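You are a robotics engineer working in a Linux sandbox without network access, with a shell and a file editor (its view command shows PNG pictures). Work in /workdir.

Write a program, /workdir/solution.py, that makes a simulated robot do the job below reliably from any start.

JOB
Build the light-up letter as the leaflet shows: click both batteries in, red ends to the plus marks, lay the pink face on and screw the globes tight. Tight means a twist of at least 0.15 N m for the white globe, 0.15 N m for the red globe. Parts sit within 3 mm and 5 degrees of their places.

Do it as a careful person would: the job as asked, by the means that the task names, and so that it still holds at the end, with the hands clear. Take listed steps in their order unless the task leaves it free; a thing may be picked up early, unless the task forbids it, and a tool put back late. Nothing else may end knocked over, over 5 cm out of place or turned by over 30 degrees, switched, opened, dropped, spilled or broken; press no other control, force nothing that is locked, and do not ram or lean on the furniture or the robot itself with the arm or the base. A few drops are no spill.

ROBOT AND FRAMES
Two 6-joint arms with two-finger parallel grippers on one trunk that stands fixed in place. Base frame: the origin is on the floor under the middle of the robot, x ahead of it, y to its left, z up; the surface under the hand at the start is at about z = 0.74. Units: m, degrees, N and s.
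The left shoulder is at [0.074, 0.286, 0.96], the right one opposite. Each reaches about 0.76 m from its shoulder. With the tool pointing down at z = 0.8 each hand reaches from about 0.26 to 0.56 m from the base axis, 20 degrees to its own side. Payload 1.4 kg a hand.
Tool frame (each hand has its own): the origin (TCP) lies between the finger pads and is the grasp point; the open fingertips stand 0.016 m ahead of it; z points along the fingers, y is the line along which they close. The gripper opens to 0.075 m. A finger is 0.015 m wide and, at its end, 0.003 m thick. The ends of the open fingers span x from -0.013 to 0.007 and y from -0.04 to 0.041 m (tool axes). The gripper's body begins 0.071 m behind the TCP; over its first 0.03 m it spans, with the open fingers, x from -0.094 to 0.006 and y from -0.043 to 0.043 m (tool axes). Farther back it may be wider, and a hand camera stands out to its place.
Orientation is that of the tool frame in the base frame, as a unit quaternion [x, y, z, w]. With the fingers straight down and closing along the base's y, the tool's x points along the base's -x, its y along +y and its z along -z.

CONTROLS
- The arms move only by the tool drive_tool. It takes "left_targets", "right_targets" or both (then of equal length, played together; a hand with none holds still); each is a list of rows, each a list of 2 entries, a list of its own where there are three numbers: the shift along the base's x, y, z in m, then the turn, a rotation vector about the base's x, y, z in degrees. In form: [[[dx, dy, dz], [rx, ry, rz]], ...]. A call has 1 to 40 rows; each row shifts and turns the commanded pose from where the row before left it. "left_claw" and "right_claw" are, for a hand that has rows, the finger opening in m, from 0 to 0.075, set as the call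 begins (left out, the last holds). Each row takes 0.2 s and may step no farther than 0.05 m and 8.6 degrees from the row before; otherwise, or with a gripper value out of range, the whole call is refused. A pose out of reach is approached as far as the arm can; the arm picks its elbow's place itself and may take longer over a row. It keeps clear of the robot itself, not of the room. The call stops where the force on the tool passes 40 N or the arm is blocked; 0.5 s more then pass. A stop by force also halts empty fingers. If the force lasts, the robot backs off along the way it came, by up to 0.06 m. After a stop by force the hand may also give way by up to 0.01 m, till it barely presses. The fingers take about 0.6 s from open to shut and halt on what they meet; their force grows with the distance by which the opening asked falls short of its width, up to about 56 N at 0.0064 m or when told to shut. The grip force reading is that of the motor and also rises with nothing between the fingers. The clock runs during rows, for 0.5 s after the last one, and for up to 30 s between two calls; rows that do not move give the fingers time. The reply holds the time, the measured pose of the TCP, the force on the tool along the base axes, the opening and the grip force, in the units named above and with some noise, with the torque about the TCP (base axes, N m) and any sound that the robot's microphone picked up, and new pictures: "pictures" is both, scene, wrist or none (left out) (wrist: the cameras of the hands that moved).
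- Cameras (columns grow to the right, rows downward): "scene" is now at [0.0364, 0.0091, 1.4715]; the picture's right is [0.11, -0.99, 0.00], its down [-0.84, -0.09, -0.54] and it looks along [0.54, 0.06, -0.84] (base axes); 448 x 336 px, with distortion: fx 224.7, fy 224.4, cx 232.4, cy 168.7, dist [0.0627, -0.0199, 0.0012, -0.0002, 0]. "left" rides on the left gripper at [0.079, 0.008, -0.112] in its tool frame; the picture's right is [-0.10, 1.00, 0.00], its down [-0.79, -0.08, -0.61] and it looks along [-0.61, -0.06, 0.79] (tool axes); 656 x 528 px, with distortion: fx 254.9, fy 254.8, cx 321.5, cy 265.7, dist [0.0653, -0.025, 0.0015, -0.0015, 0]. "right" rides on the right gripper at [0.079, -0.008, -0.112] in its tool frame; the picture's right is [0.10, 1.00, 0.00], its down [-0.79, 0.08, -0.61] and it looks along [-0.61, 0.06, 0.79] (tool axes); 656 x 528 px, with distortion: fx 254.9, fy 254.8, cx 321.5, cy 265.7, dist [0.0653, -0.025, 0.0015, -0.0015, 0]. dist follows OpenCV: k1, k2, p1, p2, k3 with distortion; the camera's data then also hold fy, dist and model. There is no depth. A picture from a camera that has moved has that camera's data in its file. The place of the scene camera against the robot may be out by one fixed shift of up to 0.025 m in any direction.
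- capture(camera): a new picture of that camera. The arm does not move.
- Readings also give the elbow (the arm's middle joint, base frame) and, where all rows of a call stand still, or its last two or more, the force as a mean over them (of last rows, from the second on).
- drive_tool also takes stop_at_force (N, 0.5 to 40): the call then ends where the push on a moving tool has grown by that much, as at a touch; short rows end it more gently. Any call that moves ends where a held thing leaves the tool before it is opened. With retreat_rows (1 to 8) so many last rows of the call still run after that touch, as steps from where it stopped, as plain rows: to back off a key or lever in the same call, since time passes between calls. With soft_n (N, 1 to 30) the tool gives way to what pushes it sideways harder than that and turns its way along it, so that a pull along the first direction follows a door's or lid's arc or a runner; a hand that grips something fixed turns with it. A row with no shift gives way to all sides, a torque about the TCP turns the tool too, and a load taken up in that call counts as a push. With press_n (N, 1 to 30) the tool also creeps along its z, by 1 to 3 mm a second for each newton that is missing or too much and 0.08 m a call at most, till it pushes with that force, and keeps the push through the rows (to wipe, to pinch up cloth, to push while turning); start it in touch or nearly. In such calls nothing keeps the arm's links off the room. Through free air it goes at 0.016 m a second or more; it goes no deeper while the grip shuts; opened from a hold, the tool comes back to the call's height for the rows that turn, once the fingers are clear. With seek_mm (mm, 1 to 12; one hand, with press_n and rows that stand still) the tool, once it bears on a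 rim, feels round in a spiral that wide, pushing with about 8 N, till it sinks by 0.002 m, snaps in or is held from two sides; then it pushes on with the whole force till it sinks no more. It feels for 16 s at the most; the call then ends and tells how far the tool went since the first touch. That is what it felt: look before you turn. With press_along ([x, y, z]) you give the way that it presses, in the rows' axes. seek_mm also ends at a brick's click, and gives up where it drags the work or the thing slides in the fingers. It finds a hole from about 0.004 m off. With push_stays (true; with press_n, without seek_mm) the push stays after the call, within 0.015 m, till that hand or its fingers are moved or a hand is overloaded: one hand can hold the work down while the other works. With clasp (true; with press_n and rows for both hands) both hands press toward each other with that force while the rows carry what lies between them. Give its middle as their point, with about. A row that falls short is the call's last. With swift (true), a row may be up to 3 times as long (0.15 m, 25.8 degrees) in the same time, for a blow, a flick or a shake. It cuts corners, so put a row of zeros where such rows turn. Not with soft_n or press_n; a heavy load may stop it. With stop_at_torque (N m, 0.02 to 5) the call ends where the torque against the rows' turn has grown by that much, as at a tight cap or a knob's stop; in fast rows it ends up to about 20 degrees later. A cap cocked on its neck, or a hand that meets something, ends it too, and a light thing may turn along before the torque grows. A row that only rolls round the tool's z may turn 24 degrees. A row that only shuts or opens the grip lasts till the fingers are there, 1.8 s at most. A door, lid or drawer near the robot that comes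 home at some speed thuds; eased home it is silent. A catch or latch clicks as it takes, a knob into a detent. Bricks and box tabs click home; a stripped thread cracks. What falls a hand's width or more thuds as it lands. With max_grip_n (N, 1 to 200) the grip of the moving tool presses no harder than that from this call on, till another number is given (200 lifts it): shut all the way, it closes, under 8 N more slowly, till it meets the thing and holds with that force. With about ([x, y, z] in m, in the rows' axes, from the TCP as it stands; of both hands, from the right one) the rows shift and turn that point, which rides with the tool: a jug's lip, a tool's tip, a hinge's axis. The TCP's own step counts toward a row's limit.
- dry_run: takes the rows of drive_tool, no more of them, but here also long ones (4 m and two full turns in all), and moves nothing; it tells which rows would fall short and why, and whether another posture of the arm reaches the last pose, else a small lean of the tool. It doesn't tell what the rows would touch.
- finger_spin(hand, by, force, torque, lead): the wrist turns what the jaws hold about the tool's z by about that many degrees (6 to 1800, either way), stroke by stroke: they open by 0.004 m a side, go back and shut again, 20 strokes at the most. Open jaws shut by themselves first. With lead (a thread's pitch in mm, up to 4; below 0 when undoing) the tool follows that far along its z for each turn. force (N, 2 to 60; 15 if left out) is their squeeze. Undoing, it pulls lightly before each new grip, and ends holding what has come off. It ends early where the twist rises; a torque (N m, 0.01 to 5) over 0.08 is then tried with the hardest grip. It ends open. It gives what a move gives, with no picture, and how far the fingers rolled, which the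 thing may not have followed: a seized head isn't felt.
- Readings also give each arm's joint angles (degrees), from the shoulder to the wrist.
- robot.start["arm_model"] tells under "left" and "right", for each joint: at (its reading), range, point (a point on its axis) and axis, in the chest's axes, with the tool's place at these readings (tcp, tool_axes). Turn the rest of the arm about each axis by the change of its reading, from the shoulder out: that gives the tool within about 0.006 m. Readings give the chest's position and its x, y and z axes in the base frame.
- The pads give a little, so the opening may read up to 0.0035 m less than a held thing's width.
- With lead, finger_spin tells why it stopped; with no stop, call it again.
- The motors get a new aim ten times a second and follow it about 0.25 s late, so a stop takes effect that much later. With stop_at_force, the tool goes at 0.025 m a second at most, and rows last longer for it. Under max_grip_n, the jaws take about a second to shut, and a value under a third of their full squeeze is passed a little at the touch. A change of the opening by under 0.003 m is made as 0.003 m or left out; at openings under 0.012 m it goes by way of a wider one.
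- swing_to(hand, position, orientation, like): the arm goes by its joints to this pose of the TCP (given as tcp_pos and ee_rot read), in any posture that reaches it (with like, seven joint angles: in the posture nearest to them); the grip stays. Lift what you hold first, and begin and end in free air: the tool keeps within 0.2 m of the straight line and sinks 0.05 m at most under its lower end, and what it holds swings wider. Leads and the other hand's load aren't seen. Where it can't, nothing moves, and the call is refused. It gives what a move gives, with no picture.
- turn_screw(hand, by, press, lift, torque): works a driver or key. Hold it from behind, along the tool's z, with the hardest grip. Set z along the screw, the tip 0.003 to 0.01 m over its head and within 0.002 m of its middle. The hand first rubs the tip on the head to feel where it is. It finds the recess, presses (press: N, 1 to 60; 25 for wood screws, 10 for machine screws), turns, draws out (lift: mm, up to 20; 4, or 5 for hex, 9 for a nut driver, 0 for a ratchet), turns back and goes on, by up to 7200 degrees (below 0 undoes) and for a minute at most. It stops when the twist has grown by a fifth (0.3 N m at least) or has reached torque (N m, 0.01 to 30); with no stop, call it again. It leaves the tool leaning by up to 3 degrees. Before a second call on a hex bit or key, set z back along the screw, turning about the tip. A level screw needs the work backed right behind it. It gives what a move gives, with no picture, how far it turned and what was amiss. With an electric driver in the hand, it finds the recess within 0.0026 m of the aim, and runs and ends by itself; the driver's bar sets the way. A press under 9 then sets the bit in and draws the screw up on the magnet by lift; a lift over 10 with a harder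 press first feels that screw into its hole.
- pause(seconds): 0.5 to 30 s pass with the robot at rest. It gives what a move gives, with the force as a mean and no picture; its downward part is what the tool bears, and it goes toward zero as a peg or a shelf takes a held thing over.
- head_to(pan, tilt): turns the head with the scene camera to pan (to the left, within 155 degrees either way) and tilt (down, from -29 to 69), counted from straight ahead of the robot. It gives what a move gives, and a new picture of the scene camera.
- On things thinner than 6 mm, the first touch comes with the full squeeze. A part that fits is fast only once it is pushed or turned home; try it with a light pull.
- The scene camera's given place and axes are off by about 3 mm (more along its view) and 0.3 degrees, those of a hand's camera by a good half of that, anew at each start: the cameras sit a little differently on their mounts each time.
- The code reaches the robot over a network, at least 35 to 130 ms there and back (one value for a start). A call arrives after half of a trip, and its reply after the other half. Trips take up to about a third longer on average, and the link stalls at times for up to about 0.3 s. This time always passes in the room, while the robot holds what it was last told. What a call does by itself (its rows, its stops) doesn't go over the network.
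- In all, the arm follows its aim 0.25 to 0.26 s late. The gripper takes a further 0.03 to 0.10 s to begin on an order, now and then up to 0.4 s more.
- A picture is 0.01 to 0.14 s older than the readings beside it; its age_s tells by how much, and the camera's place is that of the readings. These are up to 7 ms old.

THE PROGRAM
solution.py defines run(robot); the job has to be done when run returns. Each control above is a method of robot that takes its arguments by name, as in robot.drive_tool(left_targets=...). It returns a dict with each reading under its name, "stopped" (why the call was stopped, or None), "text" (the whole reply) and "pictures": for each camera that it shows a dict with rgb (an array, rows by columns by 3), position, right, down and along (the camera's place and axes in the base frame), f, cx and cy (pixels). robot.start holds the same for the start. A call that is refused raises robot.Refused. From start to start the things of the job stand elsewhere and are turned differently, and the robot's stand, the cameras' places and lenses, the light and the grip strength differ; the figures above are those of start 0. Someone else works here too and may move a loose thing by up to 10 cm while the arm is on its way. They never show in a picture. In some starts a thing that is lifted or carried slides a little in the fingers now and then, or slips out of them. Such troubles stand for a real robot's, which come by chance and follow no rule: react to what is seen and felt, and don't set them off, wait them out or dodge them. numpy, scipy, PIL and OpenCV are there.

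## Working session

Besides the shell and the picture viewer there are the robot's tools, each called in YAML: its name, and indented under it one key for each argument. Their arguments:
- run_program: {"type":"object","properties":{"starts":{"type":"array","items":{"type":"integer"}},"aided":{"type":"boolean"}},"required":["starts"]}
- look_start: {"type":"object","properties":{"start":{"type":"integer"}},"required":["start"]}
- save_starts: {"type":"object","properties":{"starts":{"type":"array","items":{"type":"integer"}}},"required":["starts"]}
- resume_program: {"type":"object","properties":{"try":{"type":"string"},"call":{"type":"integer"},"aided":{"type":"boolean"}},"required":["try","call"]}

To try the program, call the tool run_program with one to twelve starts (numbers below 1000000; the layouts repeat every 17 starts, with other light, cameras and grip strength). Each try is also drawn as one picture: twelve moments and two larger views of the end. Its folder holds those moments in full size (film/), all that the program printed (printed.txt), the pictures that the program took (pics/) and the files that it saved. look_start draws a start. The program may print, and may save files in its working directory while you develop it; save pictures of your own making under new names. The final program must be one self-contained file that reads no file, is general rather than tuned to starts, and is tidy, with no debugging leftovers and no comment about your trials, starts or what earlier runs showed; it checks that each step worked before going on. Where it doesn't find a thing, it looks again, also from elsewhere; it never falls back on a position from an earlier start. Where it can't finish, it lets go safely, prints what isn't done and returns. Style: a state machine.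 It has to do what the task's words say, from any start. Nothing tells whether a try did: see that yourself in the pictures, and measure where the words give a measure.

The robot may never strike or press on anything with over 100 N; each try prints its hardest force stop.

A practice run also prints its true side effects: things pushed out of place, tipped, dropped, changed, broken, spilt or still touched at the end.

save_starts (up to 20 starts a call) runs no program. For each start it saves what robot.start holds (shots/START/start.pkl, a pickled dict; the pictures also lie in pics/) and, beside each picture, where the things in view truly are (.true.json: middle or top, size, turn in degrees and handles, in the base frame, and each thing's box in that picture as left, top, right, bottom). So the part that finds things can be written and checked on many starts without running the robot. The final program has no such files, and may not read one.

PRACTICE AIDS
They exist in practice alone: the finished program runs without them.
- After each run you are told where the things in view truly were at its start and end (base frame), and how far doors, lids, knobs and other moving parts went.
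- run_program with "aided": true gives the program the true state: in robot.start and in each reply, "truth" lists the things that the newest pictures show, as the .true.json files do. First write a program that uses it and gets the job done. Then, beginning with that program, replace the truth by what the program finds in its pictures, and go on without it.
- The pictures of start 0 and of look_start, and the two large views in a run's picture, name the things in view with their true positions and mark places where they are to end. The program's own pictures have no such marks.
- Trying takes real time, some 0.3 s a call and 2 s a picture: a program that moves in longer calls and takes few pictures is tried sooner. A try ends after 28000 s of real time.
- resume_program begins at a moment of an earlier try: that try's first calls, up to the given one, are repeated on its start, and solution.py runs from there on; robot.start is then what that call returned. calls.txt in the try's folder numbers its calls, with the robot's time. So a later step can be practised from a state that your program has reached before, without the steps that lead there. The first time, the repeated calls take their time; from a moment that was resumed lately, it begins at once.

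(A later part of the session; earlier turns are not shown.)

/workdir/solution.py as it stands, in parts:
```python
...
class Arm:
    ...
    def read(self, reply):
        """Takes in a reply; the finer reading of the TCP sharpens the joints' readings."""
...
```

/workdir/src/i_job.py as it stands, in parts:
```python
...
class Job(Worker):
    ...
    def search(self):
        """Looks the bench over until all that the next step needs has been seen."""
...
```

```bash
cd /workdir; for d in runs/044_*; do echo $d; grep -h -E "MEAS|!!|heard: [^s]" $d/trace.txt | cut -c1-150; awk '/== tighten/{printf "\n  nip:"} / nip /{printf " %s",$6}' $d/trace.txt | tr -d '\n'; echo; done; grep -B6 -A30 "held thing left" runs/044_start161/trace.txt | cut -c1-170 | head -60
```

```text
runs/044_start133
MEAS post 0 left lean 38 yaw -92 0:0.19 1:0.49 4:0.34 8:0.22 11:0.10 15:0.19 18:0.27 21:0.10 24:0.12 27:0.09 30:0.24 33:0.21 36:0.18
MEAS post 1 left lean 20 yaw -78 1:0.26 3:0.27 6:0.34 10:0.24 13:0.19 16:0.17 19:0.17 23:0.12 26:0.15 29:0.15 32:0.12 35:0.23 38:0.11
MEAS post 2 left lean 0 yaw -72 0:0.23 2:0.41 5:0.39 8:0.32 12:0.19 15:0.10 19:0.12 22:0.13 25:0.03 28:0.04 31:0.09 34:0.02 37:0.08
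MEAS post 3 left lean 0 yaw -58 1:0.24 2:0.35 4:0.44 8:0.42 12:0.27 16:0.23 19:0.10 22:0.08 25:0.06 29:0.07 32:0.06 35:0.08 38:0.06
MEAS post 4 left lean 0 yaw -64 0:0.23 2:0.41 5:0.46 8:0.24 12:0.16 15:0.18 19:0.11 22:0.09 25:0.06 28:0.04 31:0.06 34:0.07 37:0.07
  nip: 0.25 0.27 0.46 0.59  nip: 0.17 0.35 0.47 0.65  nip: 0.16 0.26 0.42 0.51  nip: 0.26 0.38 0.54  nip: 0.2 0.34 0.37 0.43 0.59
runs/044_start152
MEAS post 0 right lean 10 yaw -68 0:0.31 1:0.48 4:0.32 8:0.25 11:0.13 15:0.10 18:0.05 22:0.07 25:0.12 28:0.07 31:0.11 34:0.07 37:0.08
MEAS post 1 right lean 0 yaw -74 0:0.12 1:0.41 4:0.43 7:0.36 11:0.26 14:0.15 18:0.06 21:0.06 25:0.08 28:0.04 31:0.07 34:0.07 36:0.05
MEAS post 2 right lean 0 yaw -71 0:0.43 2:0.31 5:0.38 9:0.20 12:0.21 16:0.14 19:0.06 22:0.06 25:0.07 28:0.07 31:0.05 34:0.08 37:0.06
MEAS post 3 right lean 0 yaw -37 0:0.22 1:0.35 5:0.33 8:0.35 12:0.13 15:0.16 19:0.12 22:0.10 25:0.03 28:0.09 31:0.04 34:0.04 37:0.10
MEAS post 4 right lean 0 yaw -51 0:0.36 2:0.43 5:0.41 8:0.32 12:0.18 15:0.15 19:0.09 22:0.08 25:0.04 28:0.09 32:0.05 35:0.04 38:0.06
  nip: 0.27 0.35 0.49 0.63  nip: 0.15 0.27 0.39 0.52  nip: 0.23 0.36 0.45 0.56  nip: 0.26 0.35 0.5 0.58  nip: 0.39 0.37 0.51
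runs/044_start153
MEAS post 0 right lean 38 yaw -85 1:0.32 2:0.35 2:0.44 2:0.44 5:0.41 8:0.40 12:0.28 15:0.27 18:0.10 21:0.15 24:0.14 27:0.11 30:0.07
MEAS post 1 right lean 20 yaw -76 1:0.27 3:0.41 6:0.44 10:0.26 13:0.25 16:0.23 20:0.12 23:0.13 26:0.14 29:0.09 32:0.10 35:0.12 38:0.13
MEAS post 2 right lean 0 yaw -74 0:0.14 1:0.41 5:0.33 8:0.34 12:0.14 15:0.08 19:0.10 22:0.07 25:0.07 28:0.03 31:0.07 34:0.02 37:0.03
MEAS post 3 right lean 0 yaw -48 0:0.26 2:0.41 6:0.42 9:0.20 13:0.19 16:0.11 19:0.08 23:0.05 25:0.06 29:0.04 32:0.08 35:0.03 38:0.05
MEAS post 4 left lean 0 yaw -61 0:0.29 2:0.36 5:0.40 8:0.43 12:0.21 15:0.15 18:0.10 22:0.12 25:0.10 28:0.08 31:0.08 34:0.04 37:0.08
  nip: 0.22 0.21 0.33 0.41 0.53  nip: 0.22 0.28 0.42 0.52  nip: 0.13 0.35 0.47 0.39 0.45 0.52  nip: 0.39 0.39 0.55  nip: 0.25 0.39 0.52
runs/044_start154
MEAS post 0 right lean 38 yaw -79 0:0.08 2:0.54 4:0.29 8:0.48 11:0.26 15:0.19 18:0.21 21:0.13 24:0.15 28:-0.04 31:0.11 33:0.18 36:0.15
MEAS post 1 right lean 30 yaw -80 0:0.41 3:0.52 6:0.44 9:0.32 13:0.32 16:0.11 19:0.09 22:0.15 25:0.09 29:0.08 32:0.15 34:0.14 38:0.07
MEAS post 2 right lean 10 yaw -69 0:0.29 2:0.41 5:0.31 9:0.21 12:0.20 15:0.10 19:0.09 22:0.06 25:0.05 28:0.12 31:0.05 34:0.13 37:0.07
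MEAS post 3 right lean 0 yaw -53 0:0.26 1:0.36 5:0.31 8:0.28 12:0.14 15:0.13 19:0.07 22:0.13 25:0.06 28:0.05 31:0.09 34:0.07 37:0.07
MEAS post 4 left lean 20 yaw -68 1:0.23 3:0.35 6:0.36 9:0.32 13:0.11 16:0.20 20:0.19 23:0.05 26:0.09 29:0.14 32:0.05 35:0.05 38:0.09
  nip: 0.19 0.31 0.38 0.5 0.61  nip: 0.23 0.36 0.42 0.54  nip: 0.25 0.44 0.53  nip: 0.22 0.29 0.42 0.48 0.56  nip: 0.21 0.3 0.44 0.53
runs/044_start161
!!  Setback('the arm was stopped: stopped in row 8 (left hand): the held thing left the tool; the commanded pose is now the measured one')
MEAS post 0 right lean 45 yaw -90 0:0.01 2:0.48 5:0.08 8:0.16 12:0.07 15:0.06 18:0.05 21:-0.04 24:0.03 27:-0.02 30:-0.01 34:0.00 37:0.08
MEAS post 1 right lean 30 yaw -87 0:0.16 1:0.48 4:0.53 8:0.54 12:0.23 15:0.25 18:0.16 21:0.13 24:0.09 28:0.06 31:0.06 34:0.07 36:0.14
MEAS post 2 right lean 10 yaw -77 0:0.17 2:0.49 5:0.45 8:0.29 12:0.15 15:0.09 19:0.02 21:0.05 25:0.12 28:0.11 31:0.06 34:0.08 37:-0.05
MEAS post 3 right lean 10 yaw -52 1:0.23 2:0.41 5:0.30 9:0.19 13:0.23 16:0.08 19:0.10 22:0.04 26:0.03 28:0.02 31:0.02 34:0.05 38:0.08
MEAS post 4 left lean 0 yaw -57 0:0.23 2:0.39 5:0.32 8:0.29 12:0.22 16:0.24 19:0.06 22:0.08 25:0.09 29:0.08 32:0.02 35:0.08 38:0.07
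  nip: 0.16 0.38 0.43 0.51  nip: 0.22 0.34 0.47 0.58  nip: 0.19 0.26 0.36 0.54  nip: 0.2 0.31 0.47 0.51  nip: 0.25 0.36 0.51
runs/044_start164
MEAS post 0 right lean 10 yaw -74 0:0.12 2:0.35 5:0.34 9:0.34 12:0.22 16:0.16 19:0.03 22:0.04 25:0.07 28:0.09 31:0.06 34:0.07 37:0.05
MEAS post 1 right lean 0 yaw -53 1:0.23 3:0.40 6:0.41 9:0.15 13:0.16 16:0.09 20:0.08 23:0.08 26:0.04 29:0.08 32:0.09 35:0.06 38:0.01
MEAS post 2 right lean 0 yaw -50 0:0.28 2:0.28 6:0.36 9:0.28 12:0.11 16:0.08 19:0.05 22:0.05 26:0.06 29:0.07 32:0.03 35:0.08 37:0.06
MEAS post 3 right lean 0 yaw -62 1:0.26 2:0.36 5:0.31 9:0.25 13:0.13 16:0.12 19:0.12 23:0.03 26:-0.02 29:0.05 32:0.05 35:0.03 38:0.03
MEAS post 4 right lean 10 yaw -62 0:0.24 2:0.39 6:0.34 9:0.25 12:0.14 16:0.15 19:0.08 22:0.03 25:0.02 29:0.02 32:-0.00 34:-0.02 37:-0.03
  nip: 0.24 0.38 0.49 0.63  nip: 0.26 0.46 0.54  nip: 0.23 0.36 0.46 0.58  nip: 0.2 0.37 0.51  nip: 0.19 0.33 0.38 0.54
   look 59 L 145 0.99 [-0.2 -0.1 -0.3] [0.0 0.1 0.0]
     fit face  229 0.96 by [-0.4 0.2 0.0] [0.1 -0.1 0.1] at [-2.0 254.8 10.4] [0.1 -0.2 0.4] true [-0.0 255.0 10.0] yaw 0.0 tilt 0
    descend 61 (2) err [-0.2 -0.3 -0.9] [-0.1 -0.0 0.0]  F [-0.2  0.   0.1] Mz -0.02 w 74.8 g 0 
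    work_fingers 62 (1) tcp [24.2 202.9 20.8] b 0  F [ 0.79 -0.21  1.11] Mz -0.01 w 53.3 g 52 
    lift 63 (1) tcp [23.2 202.6 36.4] b 0 load [-3.0 254.5 26.1] F [ 0.5  0.3 -2.5] Mz -0.03 w 53.3 g 52 trail 2.4
== carry 63 t=121.4 
   [call 65 t=125.5] stopped in row 8 (left hand): the held thing left the tool; the commanded pose is now the measured one ['stopped in row 8 (left hand): the held thing
!!  Setback('the arm was stopped: stopped in row 8 (left hand): the held thing left the tool; the commanded pose is now the measured one')
== recover 65 t=125.5 
    work_fingers 66 (1) tcp [25.0 -12.7 95.3] b -0  F [ 0.56 -0.28 -0.16] Mz -0.02 w 12.0 g 0 
    lift 66 (0) tcp [25.0 -12.7 95.3] b -0  F [ 0.56 -0.28 -0.16] Mz -0.02 w 12.0 g 0 trail 0.0
   look 68 L 134 0.68 [0.0 1.2 0.2] [0.1 0.0 0.0]
   look 68 B 164 0.70 [-0.1 1.1 0.3] [0.2 -0.0 -0.1]
     fit face  183 0.94 by [-12.5 -8.5 17.7] [-7.4 10.0 5.1] at [1.5 103.5 25.7] [-8.0 9.5 -2.9] true [2.0 101.0 18.0] yaw -4.0 tilt 13
== choose 68 t=128.1 
== make_plan 68 t=128.1 
== approach 68 t=128.1 face0 left lean 21 b -2 cost 1.6
   look 70 L 196 0.99 [0.3 0.2 -0.5] [0.1 0.0 -0.1]
     fit face  221 0.97 by [-0.5 0.1 0.6] [-0.2 -0.0 0.1] at [1.0 103.5 26.3] [-8.2 9.4 -2.8] true [2.0 101.0 18.0] yaw -4.0 tilt 13
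== pick 70 t=130.9 
    settle 71 (1) err [-0.4 0.2 -1.1] [0.0 0.2 0.2]  F [ 0.1 -0.3 -1.2] Mz 0.03 w 74.8 g 0 
   look 72 L 168 0.98 [0.3 0.3 -0.2] [0.0 0.1 -0.0]
     fit face  205 0.89 by [0.2 -0.2 -0.1] [0.0 0.1 -0.0] at [1.2 103.4 26.3] [-8.2 9.5 -2.8] true [2.0 101.0 18.0] yaw -4.0 tilt 13
    descend 74 (2) err [-0.9 0.2 -1.2] [0.0 0.2 0.1]  F [ 2.8 -1.9 -0.4] Mz 0.0 w 74.8 g 0 
    work_fingers 75 (1) tcp [24.8 52.3 39.6] b -2  F [ 0.94 -0.2   0.62] Mz 0.0 w 53.3 g 52 
    lift 76 (1) tcp [23.5 54.4 53.6] b -2 load [-0.4 105.5 40.7] F [-2.3  0.7 -3.3] Mz 0.08 w 53.3 g 51 trail 4.0
== carry 76 t=141.0 
   look 79 L 5 1.00 [-0.7 -0.8 -0.0] [-0.1 0.0 -0.1]
   look 79 B 23 1.00 [-0.9 -0.5 -0.0] [0.0 0.0 -0.2]
     fit face held 180 0.88 by [0.1 0.6 -0.2] [0.3 -0.1 0.1] at [-3.5 -0.4 81.9] [0.2 0.8 -0.4] true [-3.0 0.0 81.0] yaw 0.0 tilt 1
    settle 82 (3) err [-1.9 -0.3 -2.4] [0.1 0.4 -0.0] load [-1.9 -0.3 55.4] F [ 2.2 -1.6 -2.2] Mz -0.06 w 53.3 g 52 
   look 83 L 8 1.00 [0.1 0.2 -0.0] [0.0 0.0 0.0]
   look 83 B 31 1.00 [0.1 0.3 -0.2] [0.0 0.0 -0.0]
     fit face held 180 0.88 by [0.3 -0.1 -0.1] [0.1 -0.1 0.0] at [-1.2 0.8 54.9] [0.3 0.4 0.0] true [-1.0 1.0 54.0] yaw 0.0 tilt 1
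== lay_on 83 t=152.9 
    press 84 (1) err [-0.6 0.7 3.9] [0.1 0.2 -0.0] load [-0.6 0.8 31.6] F [-2.7  1.4  3.5] Mz -0.06 w 53.6 g 52 
    work_fingers 86 (1) tcp [23.9 -51.6 43.5] b -0 load [0.1 0.5 33.1] F [-1.03  0.96 -0.13] Mz 0.02 w 68.5 g 0 
    lift 87 (1) tcp [26.4 -52.5 81.1] b -0  F [ 0.2  0.3 -1.2] Mz 0.02 w 68.5 g 0 trail -2.6
```

```bash
cd /workdir; cat > tmp/t64.py <<'E'
import re,glob,sys
for d in sorted(glob.glob('runs/%03d_*'%int(sys.argv[1]))):
    out=[]; st=None
    for l in open(d+'/trace.txt'):
        if l.startswith('=='):
            w=l.split(); st=w[1]
            if st=='approach': name=w[4]
            if st=='tighten': bs=[]
        m=re.search(r'yaw (\S+) tilt',l)
        if m and st=='start_thread': y0=float(m[1])
        if st=='tighten':
            m2=re.search(r' b (\S+) ',l)
            if m2 and ('nip' in l or not bs): bs.append(float(m2[1]))
        if m and st=='check_globe': out.append('%s over %.0f nip %.0f'%(name[-1],y0-float(m[1]),bs[0]-bs[-1]))
    print(d[9:],' | '.join(out))
E
python3 tmp/t64.py 44; grep -A8 "== tighten" runs/044_start161/trace.txt | head -9 | cut -c1-150
```

```text
start133 0 over 27 nip 12 | 2 over 25 nip 11 | 4 over 24 nip 12 | 1 over 24 nip 8 | 3 over 25 nip 15
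start152 0 over 26 nip 12 | 2 over 24 nip 12 | 4 over 25 nip 11 | 1 over 25 nip 11 | 3 over 24 nip 8
start153 0 over 28 nip 16 | 2 over 23 nip 11 | 4 over 24 nip 19 | 1 over 24 nip 8 | 3 over 23 nip 8
start154 0 over 28 nip 16 | 2 over 23 nip 12 | 4 over 25 nip 8 | 1 over 26 nip 16 | 3 over 24 nip 11
start161 0 over 24 nip 12 | 2 over 25 nip 12 | 4 over 25 nip 11 | 1 over 26 nip 12 | 3 over 23 nip 8
start164 0 over 25 nip 12 | 2 over 22 nip 8 | 4 over 25 nip 11 | 1 over 22 nip 7 | 3 over 24 nip 11
== tighten 168 t=326.1 
    work_fingers 170 (1) tcp [160.5 -53.0 62.3] b 48  F [-1.42 -0.32  0.57] Mz -0.09 w 31.9 g 52 
    nip 171 b 45.8 Mz 0.16 tcp [159.4 -52.2 62.4]
    nip 172 b 42.7 Mz 0.38 tcp [159.5 -52.0 62.6]
    nip 173 b 39.2 Mz 0.43 tcp [159.5 -51.8 62.5]
    nip 174 b 35.8 Mz 0.51 tcp [159.3 -52.0 62.5]
    work_fingers 176 (1) tcp [158.6 -52.2 61.6] b 36  F [1.51 0.68 0.04] Mz 0.0 w 46.0 g 0 
    lift 177 (1) tcp [156.6 -53.2 86.9] b 36  F [-2.4  0.  -1.3] Mz 0.03 w 46.0 g 0 trail 4.7
== check_globe 177 t=337.9 
```

```bash
cd /workdir; cp -r src tmp/src_v7; cat src/b_*.py src/c_*.py src/e_*.py; cat tmp/build.py
```

```text
# ---------------------------------------------------------------- edge models
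# An edge model is an array of rows: point, tangent, colour.  Seen from the
# camera, the picture's share of that colour rises to the left of the tangent.

BRIGHT, DARK = (0.33, 0.33, 0.33), (-0.33, -0.33, -0.33)
BLUISH, PALE, BROWN = (0, 0, 1), (-0.3, 0, 1), (0.6, 0, -0.8)
PINK, GREENISH = (0, -0.5, 1), (0, 0.6, 0.4)
RED, BLUE = (0.6, -1, 0.2), (-0.7, 0, 0.7)
ANY = (0, 0, 0)                                               # a change of any colour, either way


def line(first, second, count, margin=0.06):
    first, second = np.array(first, float), np.array(second, float)
    share = np.linspace(margin, 1 - margin, count)[:, None]
    return np.c_[first + (second - first) * share, np.tile(unit(second - first), (count, 1))]


def arc(middle, radius, begin, end, count, axes=((1, 0, 0), (0, 1, 0))):
    angle = (begin + (end - begin) * (np.arange(count) + 0.5) / count) * DEG
    cos, sin = np.cos(angle)[:, None], np.sin(angle)[:, None]
    first, second = np.array(axes, float)
    return np.c_[middle + radius * (cos * first + sin * second),
                 np.sign(end - begin) * (cos * second - sin * first)]


def letter(height, inset=0.0):
    """The outline of the J, counterclockwise."""
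    out, inn, stem, hook = OUTER - inset, INNER + inset, STEM_END - inset, HOOK_END - inset
    middle = UP * height
    parts = [line([0, -out, 0], [stem, -out, 0], 45, 0.015), line([stem, -out, 0], [stem, -inn, 0], 12),
             line([stem, -inn, 0], [0, -inn, 0], 45, 0.015), arc(0, inn, -90, -270, 22),
             line([0, inn, 0], [hook, inn, 0], 5), line([hook, inn, 0], [hook, out, 0], 12),
             line([hook, out, 0], [0, out, 0], 5), arc(0, out, 90, 270, 60)]
    return np.vstack(parts) + np.r_[middle, 0, 0, 0]


def tinted(curve, colour, keep=slice(None)):
    return np.c_[curve, np.tile(colour, (len(curve), 1))][keep]


def facing(curve, eye):
    """How squarely the upright wall under a curve faces the eye."""
    return (np.cross(curve[:, 3:], UP) * unit(eye - curve[:, :3])).sum(1)


def rod_sides(first, second, radius, eye, count):
    """The two lines that bound a cylinder as seen from the eye."""
    along = unit(second - first)
    toward = eye - first - along * ((eye - first) @ along)
    share = radius / max(np.linalg.norm(toward), 1.01 * radius)
    front = unit(toward) * radius * share
    side = np.cross(along, unit(toward)) * radius * np.sqrt(1 - share ** 2)
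    return np.vstack([line(first + front + side, second + front + side, count, 0.1),
                      line(second + front - side, first + front - side, count, 0.1)])


def board_edges(eye):
    near, far, half = BOARD
    corners = [[near, -half, 0], [far, -half, 0], [far, half, 0], [near, half, 0]]
    rim = np.vstack([line(corners[k], corners[(k + 1) % 4], (16, 40)[k % 2]) for k in range(4)])
    return tinted(rim, BROWN, facing(rim, eye) < -0.05)


def foot_edges(eye):
    """Where the shell meets the board."""
    foot = letter(0)
    return tinted(foot, PALE, facing(foot, eye) > 0.25)


def plus_outline(middle, arm=0.006, half=0.0018):
    parts = []
    for quarter in range(4):
        turn = rot(UP * quarter * np.pi / 2)
        a, b, c, d = middle + np.array([[half, -half, 0], [arm, -half, 0],
                                        [arm, half, 0], [half, half, 0]]) @ turn.T
        parts += [line(a, b, 2, 0.35), line(b, c, 1, 0.5), line(c, d, 2, 0.35)]
    return np.vstack(parts)


def open_shell_edges(eye, empty_holders):
    rim, lip = letter(RIM), letter(RIM, WALL)
    parts = [tinted(rim, BLUISH, np.abs(facing(rim, eye)) > 0.08),
             tinted(lip, DARK, facing(lip, eye) < -0.2)]
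    for (x, y), plus in empty_holders:
        bed = np.vstack([line([x - 0.012, y - 0.0067, BED], [x + 0.012, y - 0.0067, BED], 8),
                         line([x + 0.012, y + 0.0067, BED], [x - 0.012, y + 0.0067, BED], 8)])
        parts.append(tinted(bed, DARK, facing(bed, eye) < 0.05))
        if plus:
            parts.append(tinted(plus_outline([x + plus * PLUS_OFFSET, y, BED]), RED))
    return np.vstack(parts)


def face_edges(eye, holes=True):
    """The face in its own frame, whose origin is on its underside."""
    top, bottom = letter(FACE_THICK), letter(0)
    front = facing(top, eye)
    parts = [tinted(top, BLUISH, front < 0), tinted(top, GREENISH, front > 0.3)]
    if holes:
        parts.append(tinted(bottom, PINK, front > 0.3))
        parts += [tinted(arc([x, y, FACE_THICK], HOLE_RADIUS, 360, 0, 12), GREENISH) for x, y in POSTS]
    return np.vstack(parts)


def globe_edges(eye, colour):
    """The outline of a globe in a frame at its middle."""
    share = GLOBE_RADIUS / max(np.linalg.norm(eye), 1.01 * GLOBE_RADIUS)
    toward = unit(eye)
    across = unit(np.cross([0.01, 0.02, 1], toward))
    ring = arc(toward * GLOBE_RADIUS * share, GLOBE_RADIUS * np.sqrt(1 - share ** 2), 0, 360, 60,
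               (across, np.cross(toward, across)))
    return tinted(ring, colour)


def cell_edges(eye):
    """A battery in a frame at its middle, with x toward its red end."""
    blue_end, band, red_end = (np.array([x, 0, 0]) for x in (CELL_FOOT, CELL_BAND, CELL_HEAD))
    toward = unit(eye * [0, 1, 1])
    axes = (toward, np.cross([1, 0, 0], toward))
    parts = [tinted(rod_sides(blue_end, band, CELL_RADIUS, eye, 14), BLUE),
             tinted(rod_sides(band, red_end, CELL_RADIUS, eye, 7), RED),
             tinted(arc(band, CELL_RADIUS, -65, 65, 12, axes), (0.7, 0, -0.7))]
    if eye[0] < CELL_HEAD:
        parts.append(tinted(arc(red_end, CELL_RADIUS, 60, -60, 12, axes), RED))
    if eye[0] > CELL_FOOT:
        parts.append(tinted(arc(blue_end, CELL_RADIUS, -60, 60, 12, axes), BLUE))
    elif unit(eye - blue_end)[0] < -0.45:
        parts.append(tinted(arc(blue_end, CELL_CAP, 0, 360, 24, axes), BLUE))
    else:
        parts.append(tinted(arc(blue_end, CELL_CAP, -50, 50, 10, axes), BLUE))
    return np.vstack(parts)


def finger_outline(width, side):
    return FINGER * [1, side, 1] + [0, side * width / 2, 0]


def finger_edges(width):
    parts = []
    for side in (-1, 1):
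        corners = finger_outline(width, side)
        for k, count in enumerate((6, 6, 3, 1, 6, 10, 5)):
            ends = corners[k:k + 2][::-side]
            parts.append(line(ends[0], ends[1], count, 0.15 if count > 1 else 0.5))
    return tinted(np.vstack(parts), DARK)


# ---------------------------------------------------------------- pictures

class Match:
    """The result of fitting a model to a picture."""

    def __init__(self, pose, information, inliers, sought):
        self.pose, self.information, self.inliers = pose, information, inliers
        self.share = inliers / max(sought, 1)

    def holds(self, inliers, share):
        return self.inliers >= inliers and self.share >= share


class View:
    """A picture, the pose of its camera and a mask of what the hand hides."""

    def __init__(self, picture):
        self.image = np.asarray(picture["rgb"], np.float32)
        axes = np.column_stack([picture["right"], picture["down"], picture["along"]])
        self.pose = pose_of(picture["position"], Rotation.from_matrix(axes).as_matrix())
        self.focal = np.array([picture["f"], picture.get("fy", picture["f"])])
        self.centre = np.array([picture["cx"], picture["cy"]])
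        self.lens = np.array(picture.get("dist", np.zeros(5)), float)
        self.hidden = np.zeros(self.image.shape[:2], np.uint8)

    @property
    def eye(self):
        return self.pose[:3, 3]

    def project(self, points):
        local = (np.asarray(points) - self.eye) @ self.pose[:3, :3]
        depth = np.maximum(local[..., 2], 1e-3)
        x, y = local[..., 0] / depth, local[..., 1] / depth
        r2 = np.minimum(x * x + y * y, 3.0)
        k1, k2, p1, p2, k3 = self.lens
        gain = 1 + r2 * (k1 + r2 * (k2 + r2 * k3))
        flat = np.stack([x * gain + 2 * p1 * x * y + p2 * (r2 + 2 * x * x),
                         y * gain + p1 * (r2 + 2 * y * y) + 2 * p2 * x * y], -1)
        flat[local[..., 2] < 0.01] = 20
        return np.clip(flat, -20, 20) * self.focal + self.centre

    def hide(self, points, margin=4):
        """Masks the convex hull of these points."""
        ahead = (points - self.eye) @ self.pose[:3, 2] > 0.012
        if ahead.sum() >= 3:
            hull = cv2.convexHull(np.round(self.project(points[ahead])).astype(np.int32))
            cv2.fillConvexPoly(self.hidden, hull, 1)
            cv2.polylines(self.hidden, [hull], True, 1, 2 * margin + 1)

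    def hide_hand(self, tool, width):
        for side in (-1, 1):
            outline = finger_outline(width, side)
            root = [[-0.09, side * width / 2, -0.07], [0.006, side * width / 2, -0.068]]
            self.hide(apply(tool, np.vstack([outline, root])))
        body = [[x, y, z] for x in (-0.09, 0.008) for y in (-0.052, 0.052) for z in (-0.066, -0.13)]
        self.hide(apply(tool, body))

    def sample(self, chart, points):
        """A chart's values at these points (rows by columns), and which of them are in sight."""
        pixels = self.project(points).astype(np.float32)
        seen = cv2.remap(self.hidden, pixels, None, cv2.INTER_NEAREST, borderValue=1) == 0
        return cv2.remap(chart, pixels, None, cv2.INTER_LINEAR), seen

    def find_edges(self, points, tangents, colours, reach):
        """Looks across each edge for the nearest strong rise of its colour."""
        pixels = self.project(points)
        along = unit(self.project(points + tangents * 2e-4) - pixels)
        normal = np.c_[along[:, 1], -along[:, 0]]
        steps = np.arange(-reach - 3, reach + 3.01, 0.5)
        track = (pixels[:, None] + normal[:, None] * steps[:, None]).astype(np.float32)
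        beside = along[:, None].astype(np.float32)
        profile = sum(cv2.remap(self.image, track + k * beside, None, cv2.INTER_CUBIC,
                                borderMode=cv2.BORDER_REPLICATE) for k in (-1, 0, 1)) / 3
        change = 2 * gaussian_filter1d(profile, 1.2, axis=1, order=1)
        slope = np.where(colours.any(1)[:, None], (change * colours[:, None]).sum(2), np.linalg.norm(change, axis=2) / 2)
        blocked = cv2.remap(self.hidden, track, None, cv2.INTER_NEAREST, borderValue=1) > 0
        peak = np.zeros_like(blocked)
        peak[:, 6:-6] = (slope[:, 6:-6] >= slope[:, 5:-7]) & (slope[:, 6:-6] > slope[:, 7:-5])
        score = slope * np.exp(-0.5 * (steps / reach) ** 2) * (peak & ~blocked)
        rows, best = np.arange(len(points)), np.clip(score.argmax(1), 1, len(steps) - 2)
        before, top, after = (slope[rows, best + k] for k in (-1, 0, 1))
        offset = steps[best] + 0.25 * (before - after) / np.minimum(before - 2 * top + after, -1e-6)
        seen = ~blocked[:, len(steps) // 2]
        return pixels + normal * offset[:, None], normal, seen & (score[rows, best] > 3), seen

    def fit(self, model, pose, prior, reach, blur=1.2, bloom=0.01):
        """Slides a rigid model onto the picture's edges, from coarse to fine.

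        model(pose) gives the edges in its own frame; prior is the information
        on the first pose.  In pixels, blur is the error allowed for in each
        edge, and bloom how far a soft picture may push all of them in or out.
        """
        first, prior, swell = pose, block_diag(prior, bloom ** -2), 0.0
        for span in [r for r in (24, 16, 10, 6, 4) if r <= reach] + [3, 2]:
            edges = model(pose)
            if len(edges) == 0:
                return Match(first, prior[:6, :6], 0, 0)
            hits, normal, found, seen = self.find_edges(
                apply(pose, edges[:, :3]), edges[:, 3:6] @ pose[:3, :3].T, edges[:, 6:], span)
            local, hits, normal = edges[found, :3], hits[found], normal[found]
            for scale in np.maximum(span * np.array([0.5, 0.3, 0.2, 0.15, 0.12]), 0.5):
                points = apply(pose, local)
                pixels = self.project(points)
                miss = ((pixels - hits) * normal).sum(1) + swell
                push = np.stack([((self.project(points + 1e-5 * axis) - pixels) * normal).sum(1)
                                 for axis in np.eye(3)], 1) / 1e-5
                slope = np.c_[push, np.cross(points - pose[:3, 3], push), np.full(len(push), span < 5)]
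                weight = 1 / (1 + (miss / scale) ** 2) / blur ** 2
                information = slope.T @ (slope * weight[:, None]) + prior
                step = np.linalg.solve(information, slope.T @ (weight * miss) + prior @ np.r_[gap(first, pose), swell])
                pose, swell = moved(pose, -step[:6]), swell - step[6]
        return Match(pose, information[:6, :6], int((np.abs(miss) < 1).sum()), int(seen.sum()))


# ---------------------------------------------------------------- searching

TABLE_HEIGHT = 0.74
WORKPLACE = (np.array([0.42, 0.0]), np.array([0.25, 0.35]))   # where the kit is sought: middle, half sizes
AREA = (np.array([0.03, 0.0]), np.array([0.20, 0.48]))        # where loose parts are sought


def ramp(values, low, high):
    return np.clip((values - low) / (high - low), 0, 1)


def colour_charts(image):
    """How much each pixel looks like the board, or is white, red, blue or pink."""
    red, green, blue = np.moveaxis(cv2.GaussianBlur(image, (0, 0), 0.7) + 6, 2, 0)
    lit = ramp(np.maximum(red, blue), 30, 55)
    warmth = (red - blue) / (red + blue)
    return {"board": lit * ramp(warmth, 0.20, 0.30) * ramp(green / red, 0.50, 0.60) * ramp(green / blue, 1.1, 1.3),
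            "white": ramp(blue, 50, 80) * ramp(warmth, 0.32, 0.22) * ramp(red / green, 0.85, 0.92)
            * ramp(green / blue, 0.92, 0.98),
            "red": lit * ramp(green / red, 0.55, 0.42) * ramp(blue / red, 0.60, 0.48),
            "blue": lit * ramp(blue / red, 1.25, 1.6),
            "pink": lit * ramp(blue / green, 0.93, 1.05) * ramp(red / green, 1.03, 1.10)}


def box(x0, x1, y0, y1):
    return np.array([[x0, y0], [x1, y0], [x1, y1], [x0, y1]])


def lattice(area, height, cell, border=0):
    ticks = [m + cell * np.arange(-int(s / cell) - border, int(s / cell) + border + 1) for m, s in zip(*area)]
    return np.stack(np.meshgrid(*ticks, [height], indexing="ij"), -1)[:, :, 0]


def seek(view, stencils, height, area, cell, headings):
    """Lays the picture flat at a height and slides stencils over it.

    stencils gives for each colour a list of outlines with signed weights.  The
    result is the score and the best heading for each place, and the places.
    """
    size = max(np.linalg.norm(outline[:, :2], axis=1).max() for layers in stencils.values() for outline, _ in layers)
    radius = int(size / cell) + 1
    grid, charts, scores = lattice(area, height, cell, radius), colour_charts(view.image), 0
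    for colour, layers in stencils.items():
        values, seen = view.sample(charts[colour], grid)
        flat, turned = ((2 * values - 1) * seen).astype(np.float32), []
        for angle in headings:
            stencil = np.zeros((2 * radius + 1, 2 * radius + 1), np.float32)
            for outline, weight in layers:
                corners = (outline[:, :2] @ rot(UP * angle)[:2, :2].T) / cell + radius
                cv2.fillPoly(stencil, [np.round(corners[:, ::-1] * 8).astype(np.int32)], weight, shift=3)
            for part in (stencil > 0, stencil < 0):
                stencil[part] /= 2 * np.abs(stencil[part]).sum()
            turned.append(cv2.matchTemplate(flat, stencil, cv2.TM_CCORR))
        scores = scores + np.array(turned) / len(stencils)
    return scores.max(0), np.asarray(headings)[scores.argmax(0)], grid[radius:-radius, radius:-radius]


def best_poses(result, least, count=1, apart=0.02):
    """The highest peaks of a search, as level poses."""
    scores, headings, places = result
    scores, found = scores.copy(), []
    while len(found) < count and scores.max() > least:
        peak = np.unravel_index(scores.argmax(), scores.shape)
        found.append(pose_of(places[peak], rot(UP * headings[peak])))
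        scores[np.linalg.norm(places - places[peak], axis=2) < apart] = -1
    return found


def seek_kit(view, height, area, headings):
    """The brown board with the shell on it."""
    near, far, half = BOARD
    lift = (view.eye[2] - height) / (view.eye[2] - height - RIM / 2)
    shell = letter(0)[:, :2] * lift + (1 - lift) * (view.eye[:2] - area[0])
    layers = [(box(near - 0.03, far + 0.015, -half - 0.03, half + 0.03), -1), (box(near, far, -half, half), 1),
              (letter(0, -0.03), 4), (shell, -4)]
    return seek(view, {"board": layers}, height, area, 0.005, headings)


def seek_face(view):
    """The pink letter, at whichever height suits it best: on the board, the rim or the posts."""
    layers = [(letter(0, -0.02), -1), (letter(0), 1)]
    results = [seek(view, {"pink": layers}, under + FACE_THICK / 2, AREA, 0.004, np.arange(0, 360, 4) * DEG)
               for under in (0.008, RIM, POST_TOP)]
    return max(results, key=lambda result: result[0].max())


def seek_cells(view):
    around = (box(-0.032, 0.032, -0.013, 0.013), -1)
    stencils = {"blue": [around, (box(CELL_FOOT, CELL_BAND, -0.006, 0.006), 1)],
                "red": [around, (box(CELL_BAND, CELL_HEAD, -0.006, 0.006), 1)]}
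    return seek(view, stencils, 0.010, AREA, 0.002, np.arange(0, 360, 10) * DEG)


def seek_globes(view, colour):
    """Round patches of a colour that have the size of a globe standing there."""
    places, chart = lattice(AREA, GLOBE_HEIGHT, 0.003), colour_charts(view.image)[colour]
    toward = unit(view.eye - places)
    across = unit(np.cross([0.01, 0.02, 1], toward))
    upward, means = np.cross(toward, across), []
    for radii in ((0.35, 0.8), (1.3,)):
        samples = [view.sample(chart, places + GLOBE_RADIUS * r * (np.cos(a) * across + np.sin(a) * upward))
                   for r in radii for a in np.arange(0, 360, 30) * DEG]
        values, seen = np.array(samples).swapaxes(0, 1)
        means.append(np.where(seen.mean(0) > 0.55, (values * seen).sum(0) / (seen.sum(0) + 1e-6), np.nan))
    return np.nan_to_num(means[0] - means[1]), np.zeros(places.shape[:2]), places


def seek_parts(view, kind):
    """Rough poses of what looks like a part of this kind."""
    if kind == "face":
        return best_poses(seek_face(view), 0.4)
    if kind == "cell":
        return best_poses(seek_cells(view), 0.45, 3)
    return best_poses(seek_globes(view, kind), 0.5, 5, 0.03)


def plus_end(view, holder):
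    """Which end of an empty holder bears the red plus mark: 1, -1, or 0 if that is unclear."""
    red, green, _ = np.moveaxis(view.image + 6, 2, 0)
    redness = []
    for end in (1, -1):
        patch = lattice((holder + [end * PLUS_OFFSET, 0], (0.005, 0.005)), BED, 0.0005)
        values, seen = view.sample((red - green) / (red + green), patch)
        if seen.mean() < 0.9:
            return 0
        redness.append(np.percentile(values, 80))
    return int(np.sign(redness[0] - redness[1])) if abs(redness[0] - redness[1]) > 0.12 else 0


import glob,sys
def source(upto='z'):
    return ''.join(open(f).read() for f in sorted(glob.glob('/workdir/src/*.py')) if f.split('/')[-1][0]<=upto)
if __name__=='__main__':
    s=source()
    for f in sys.argv[1:]: s+='\n'+open(f).read()
    open('/workdir/solution.py','w').write(s.rstrip()+'\n')
    compile(s,'solution.py','exec')
```

```bash
cd /workdir; python3 tmp/build.py; cat > tmp/lint.py <<'E'
import ast,re,collections
src=open('/workdir/solution.py').read(); T=ast.parse(src)
uses=collections.Counter()
for n in ast.walk(T):
    if isinstance(n,ast.Name) and isinstance(n.ctx,ast.Load): uses[n.id]+=1
    if isinstance(n,ast.Attribute) and isinstance(n.ctx,ast.Load): uses[n.attr]+=1
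for n in ast.walk(T):
    if isinstance(n,(ast.FunctionDef,ast.ClassDef)) and not uses[n.name] and not n.name.startswith('__'): print('unused def',n.name)
    if isinstance(n,ast.Name) and isinstance(n.ctx,ast.Store) and not uses[n.id] and n.id!='_': print('unused name',n.id,n.lineno)
    if isinstance(n,ast.Attribute) and isinstance(n.ctx,ast.Store) and not uses[n.attr]: print('unused attr',n.attr,n.lineno)
    if isinstance(n,ast.alias) and not uses[n.asname or n.name]: print('unused import',n.name)
    if isinstance(n,ast.FunctionDef):
        loads={m.id for m in ast.walk(n) if isinstance(m,ast.Name) and isinstance(m.ctx,ast.Load)}
        for a in n.args.args:
            if a.arg not in loads and a.arg!='self': print('unused arg',n.name,a.arg)
        for m in ast.walk(n):
            if isinstance(m,ast.Name) and isinstance(m.ctx,ast.Store) and m.id not in loads and m.id!='_': print('unused local',n.name,m.id)
L=src.split('\n'); print(len(L),'lines; long:',[(i+1,len(l)) for i,l in enumerate(L) if len(l)>120])
for i,l in enumerate(L):
    if re.match(r'(def|class) ',l) and (L[i-1] or L[i-2]) and not L[i-2].startswith('# --'): print('spacing',i+1,l)
    if l.startswith('# ---') and (L[i-1] or L[i-2] or not L[i-3]): print('section spacing',i+1)
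E
python3 tmp/lint.py
```

```text
unused name FINGER_TIP 42
unused name BRIGHT 134
1824 lines; long: [(350, 121), (1199, 121)]
section spacing 16
section spacing 1349
```

```bash
cd /workdir && ls && python3 tmp/build.py && python3 tmp/lint.py; wc -l solution.py; cat tmp/ed.py; cat tmp/build.py
```

```text
pics
runs
shots
solution.py
src
start0
tmp
unused name FINGER_TIP 42
unused name BRIGHT 134
1824 lines; long: [(350, 121), (1199, 121)]
section spacing 16
section spacing 1349
1823 solution.py
def sub(f,a,b):
    import glob; f=glob.glob('/workdir/src/%s*'%f)[0]
    s=open(f).read(); assert s.count(a)==1,(f,a,s.count(a)); open(f,'w').write(s.replace(a,b))
import glob,sys
def source(upto='z'):
    return ''.join(open(f).read() for f in sorted(glob.glob('/workdir/src/*.py')) if f.split('/')[-1][0]<=upto)
if __name__=='__main__':
    s=source()
    for f in sys.argv[1:]: s+='\n'+open(f).read()
    open('/workdir/solution.py','w').write(s.rstrip()+'\n')
    compile(s,'solution.py','exec')
```

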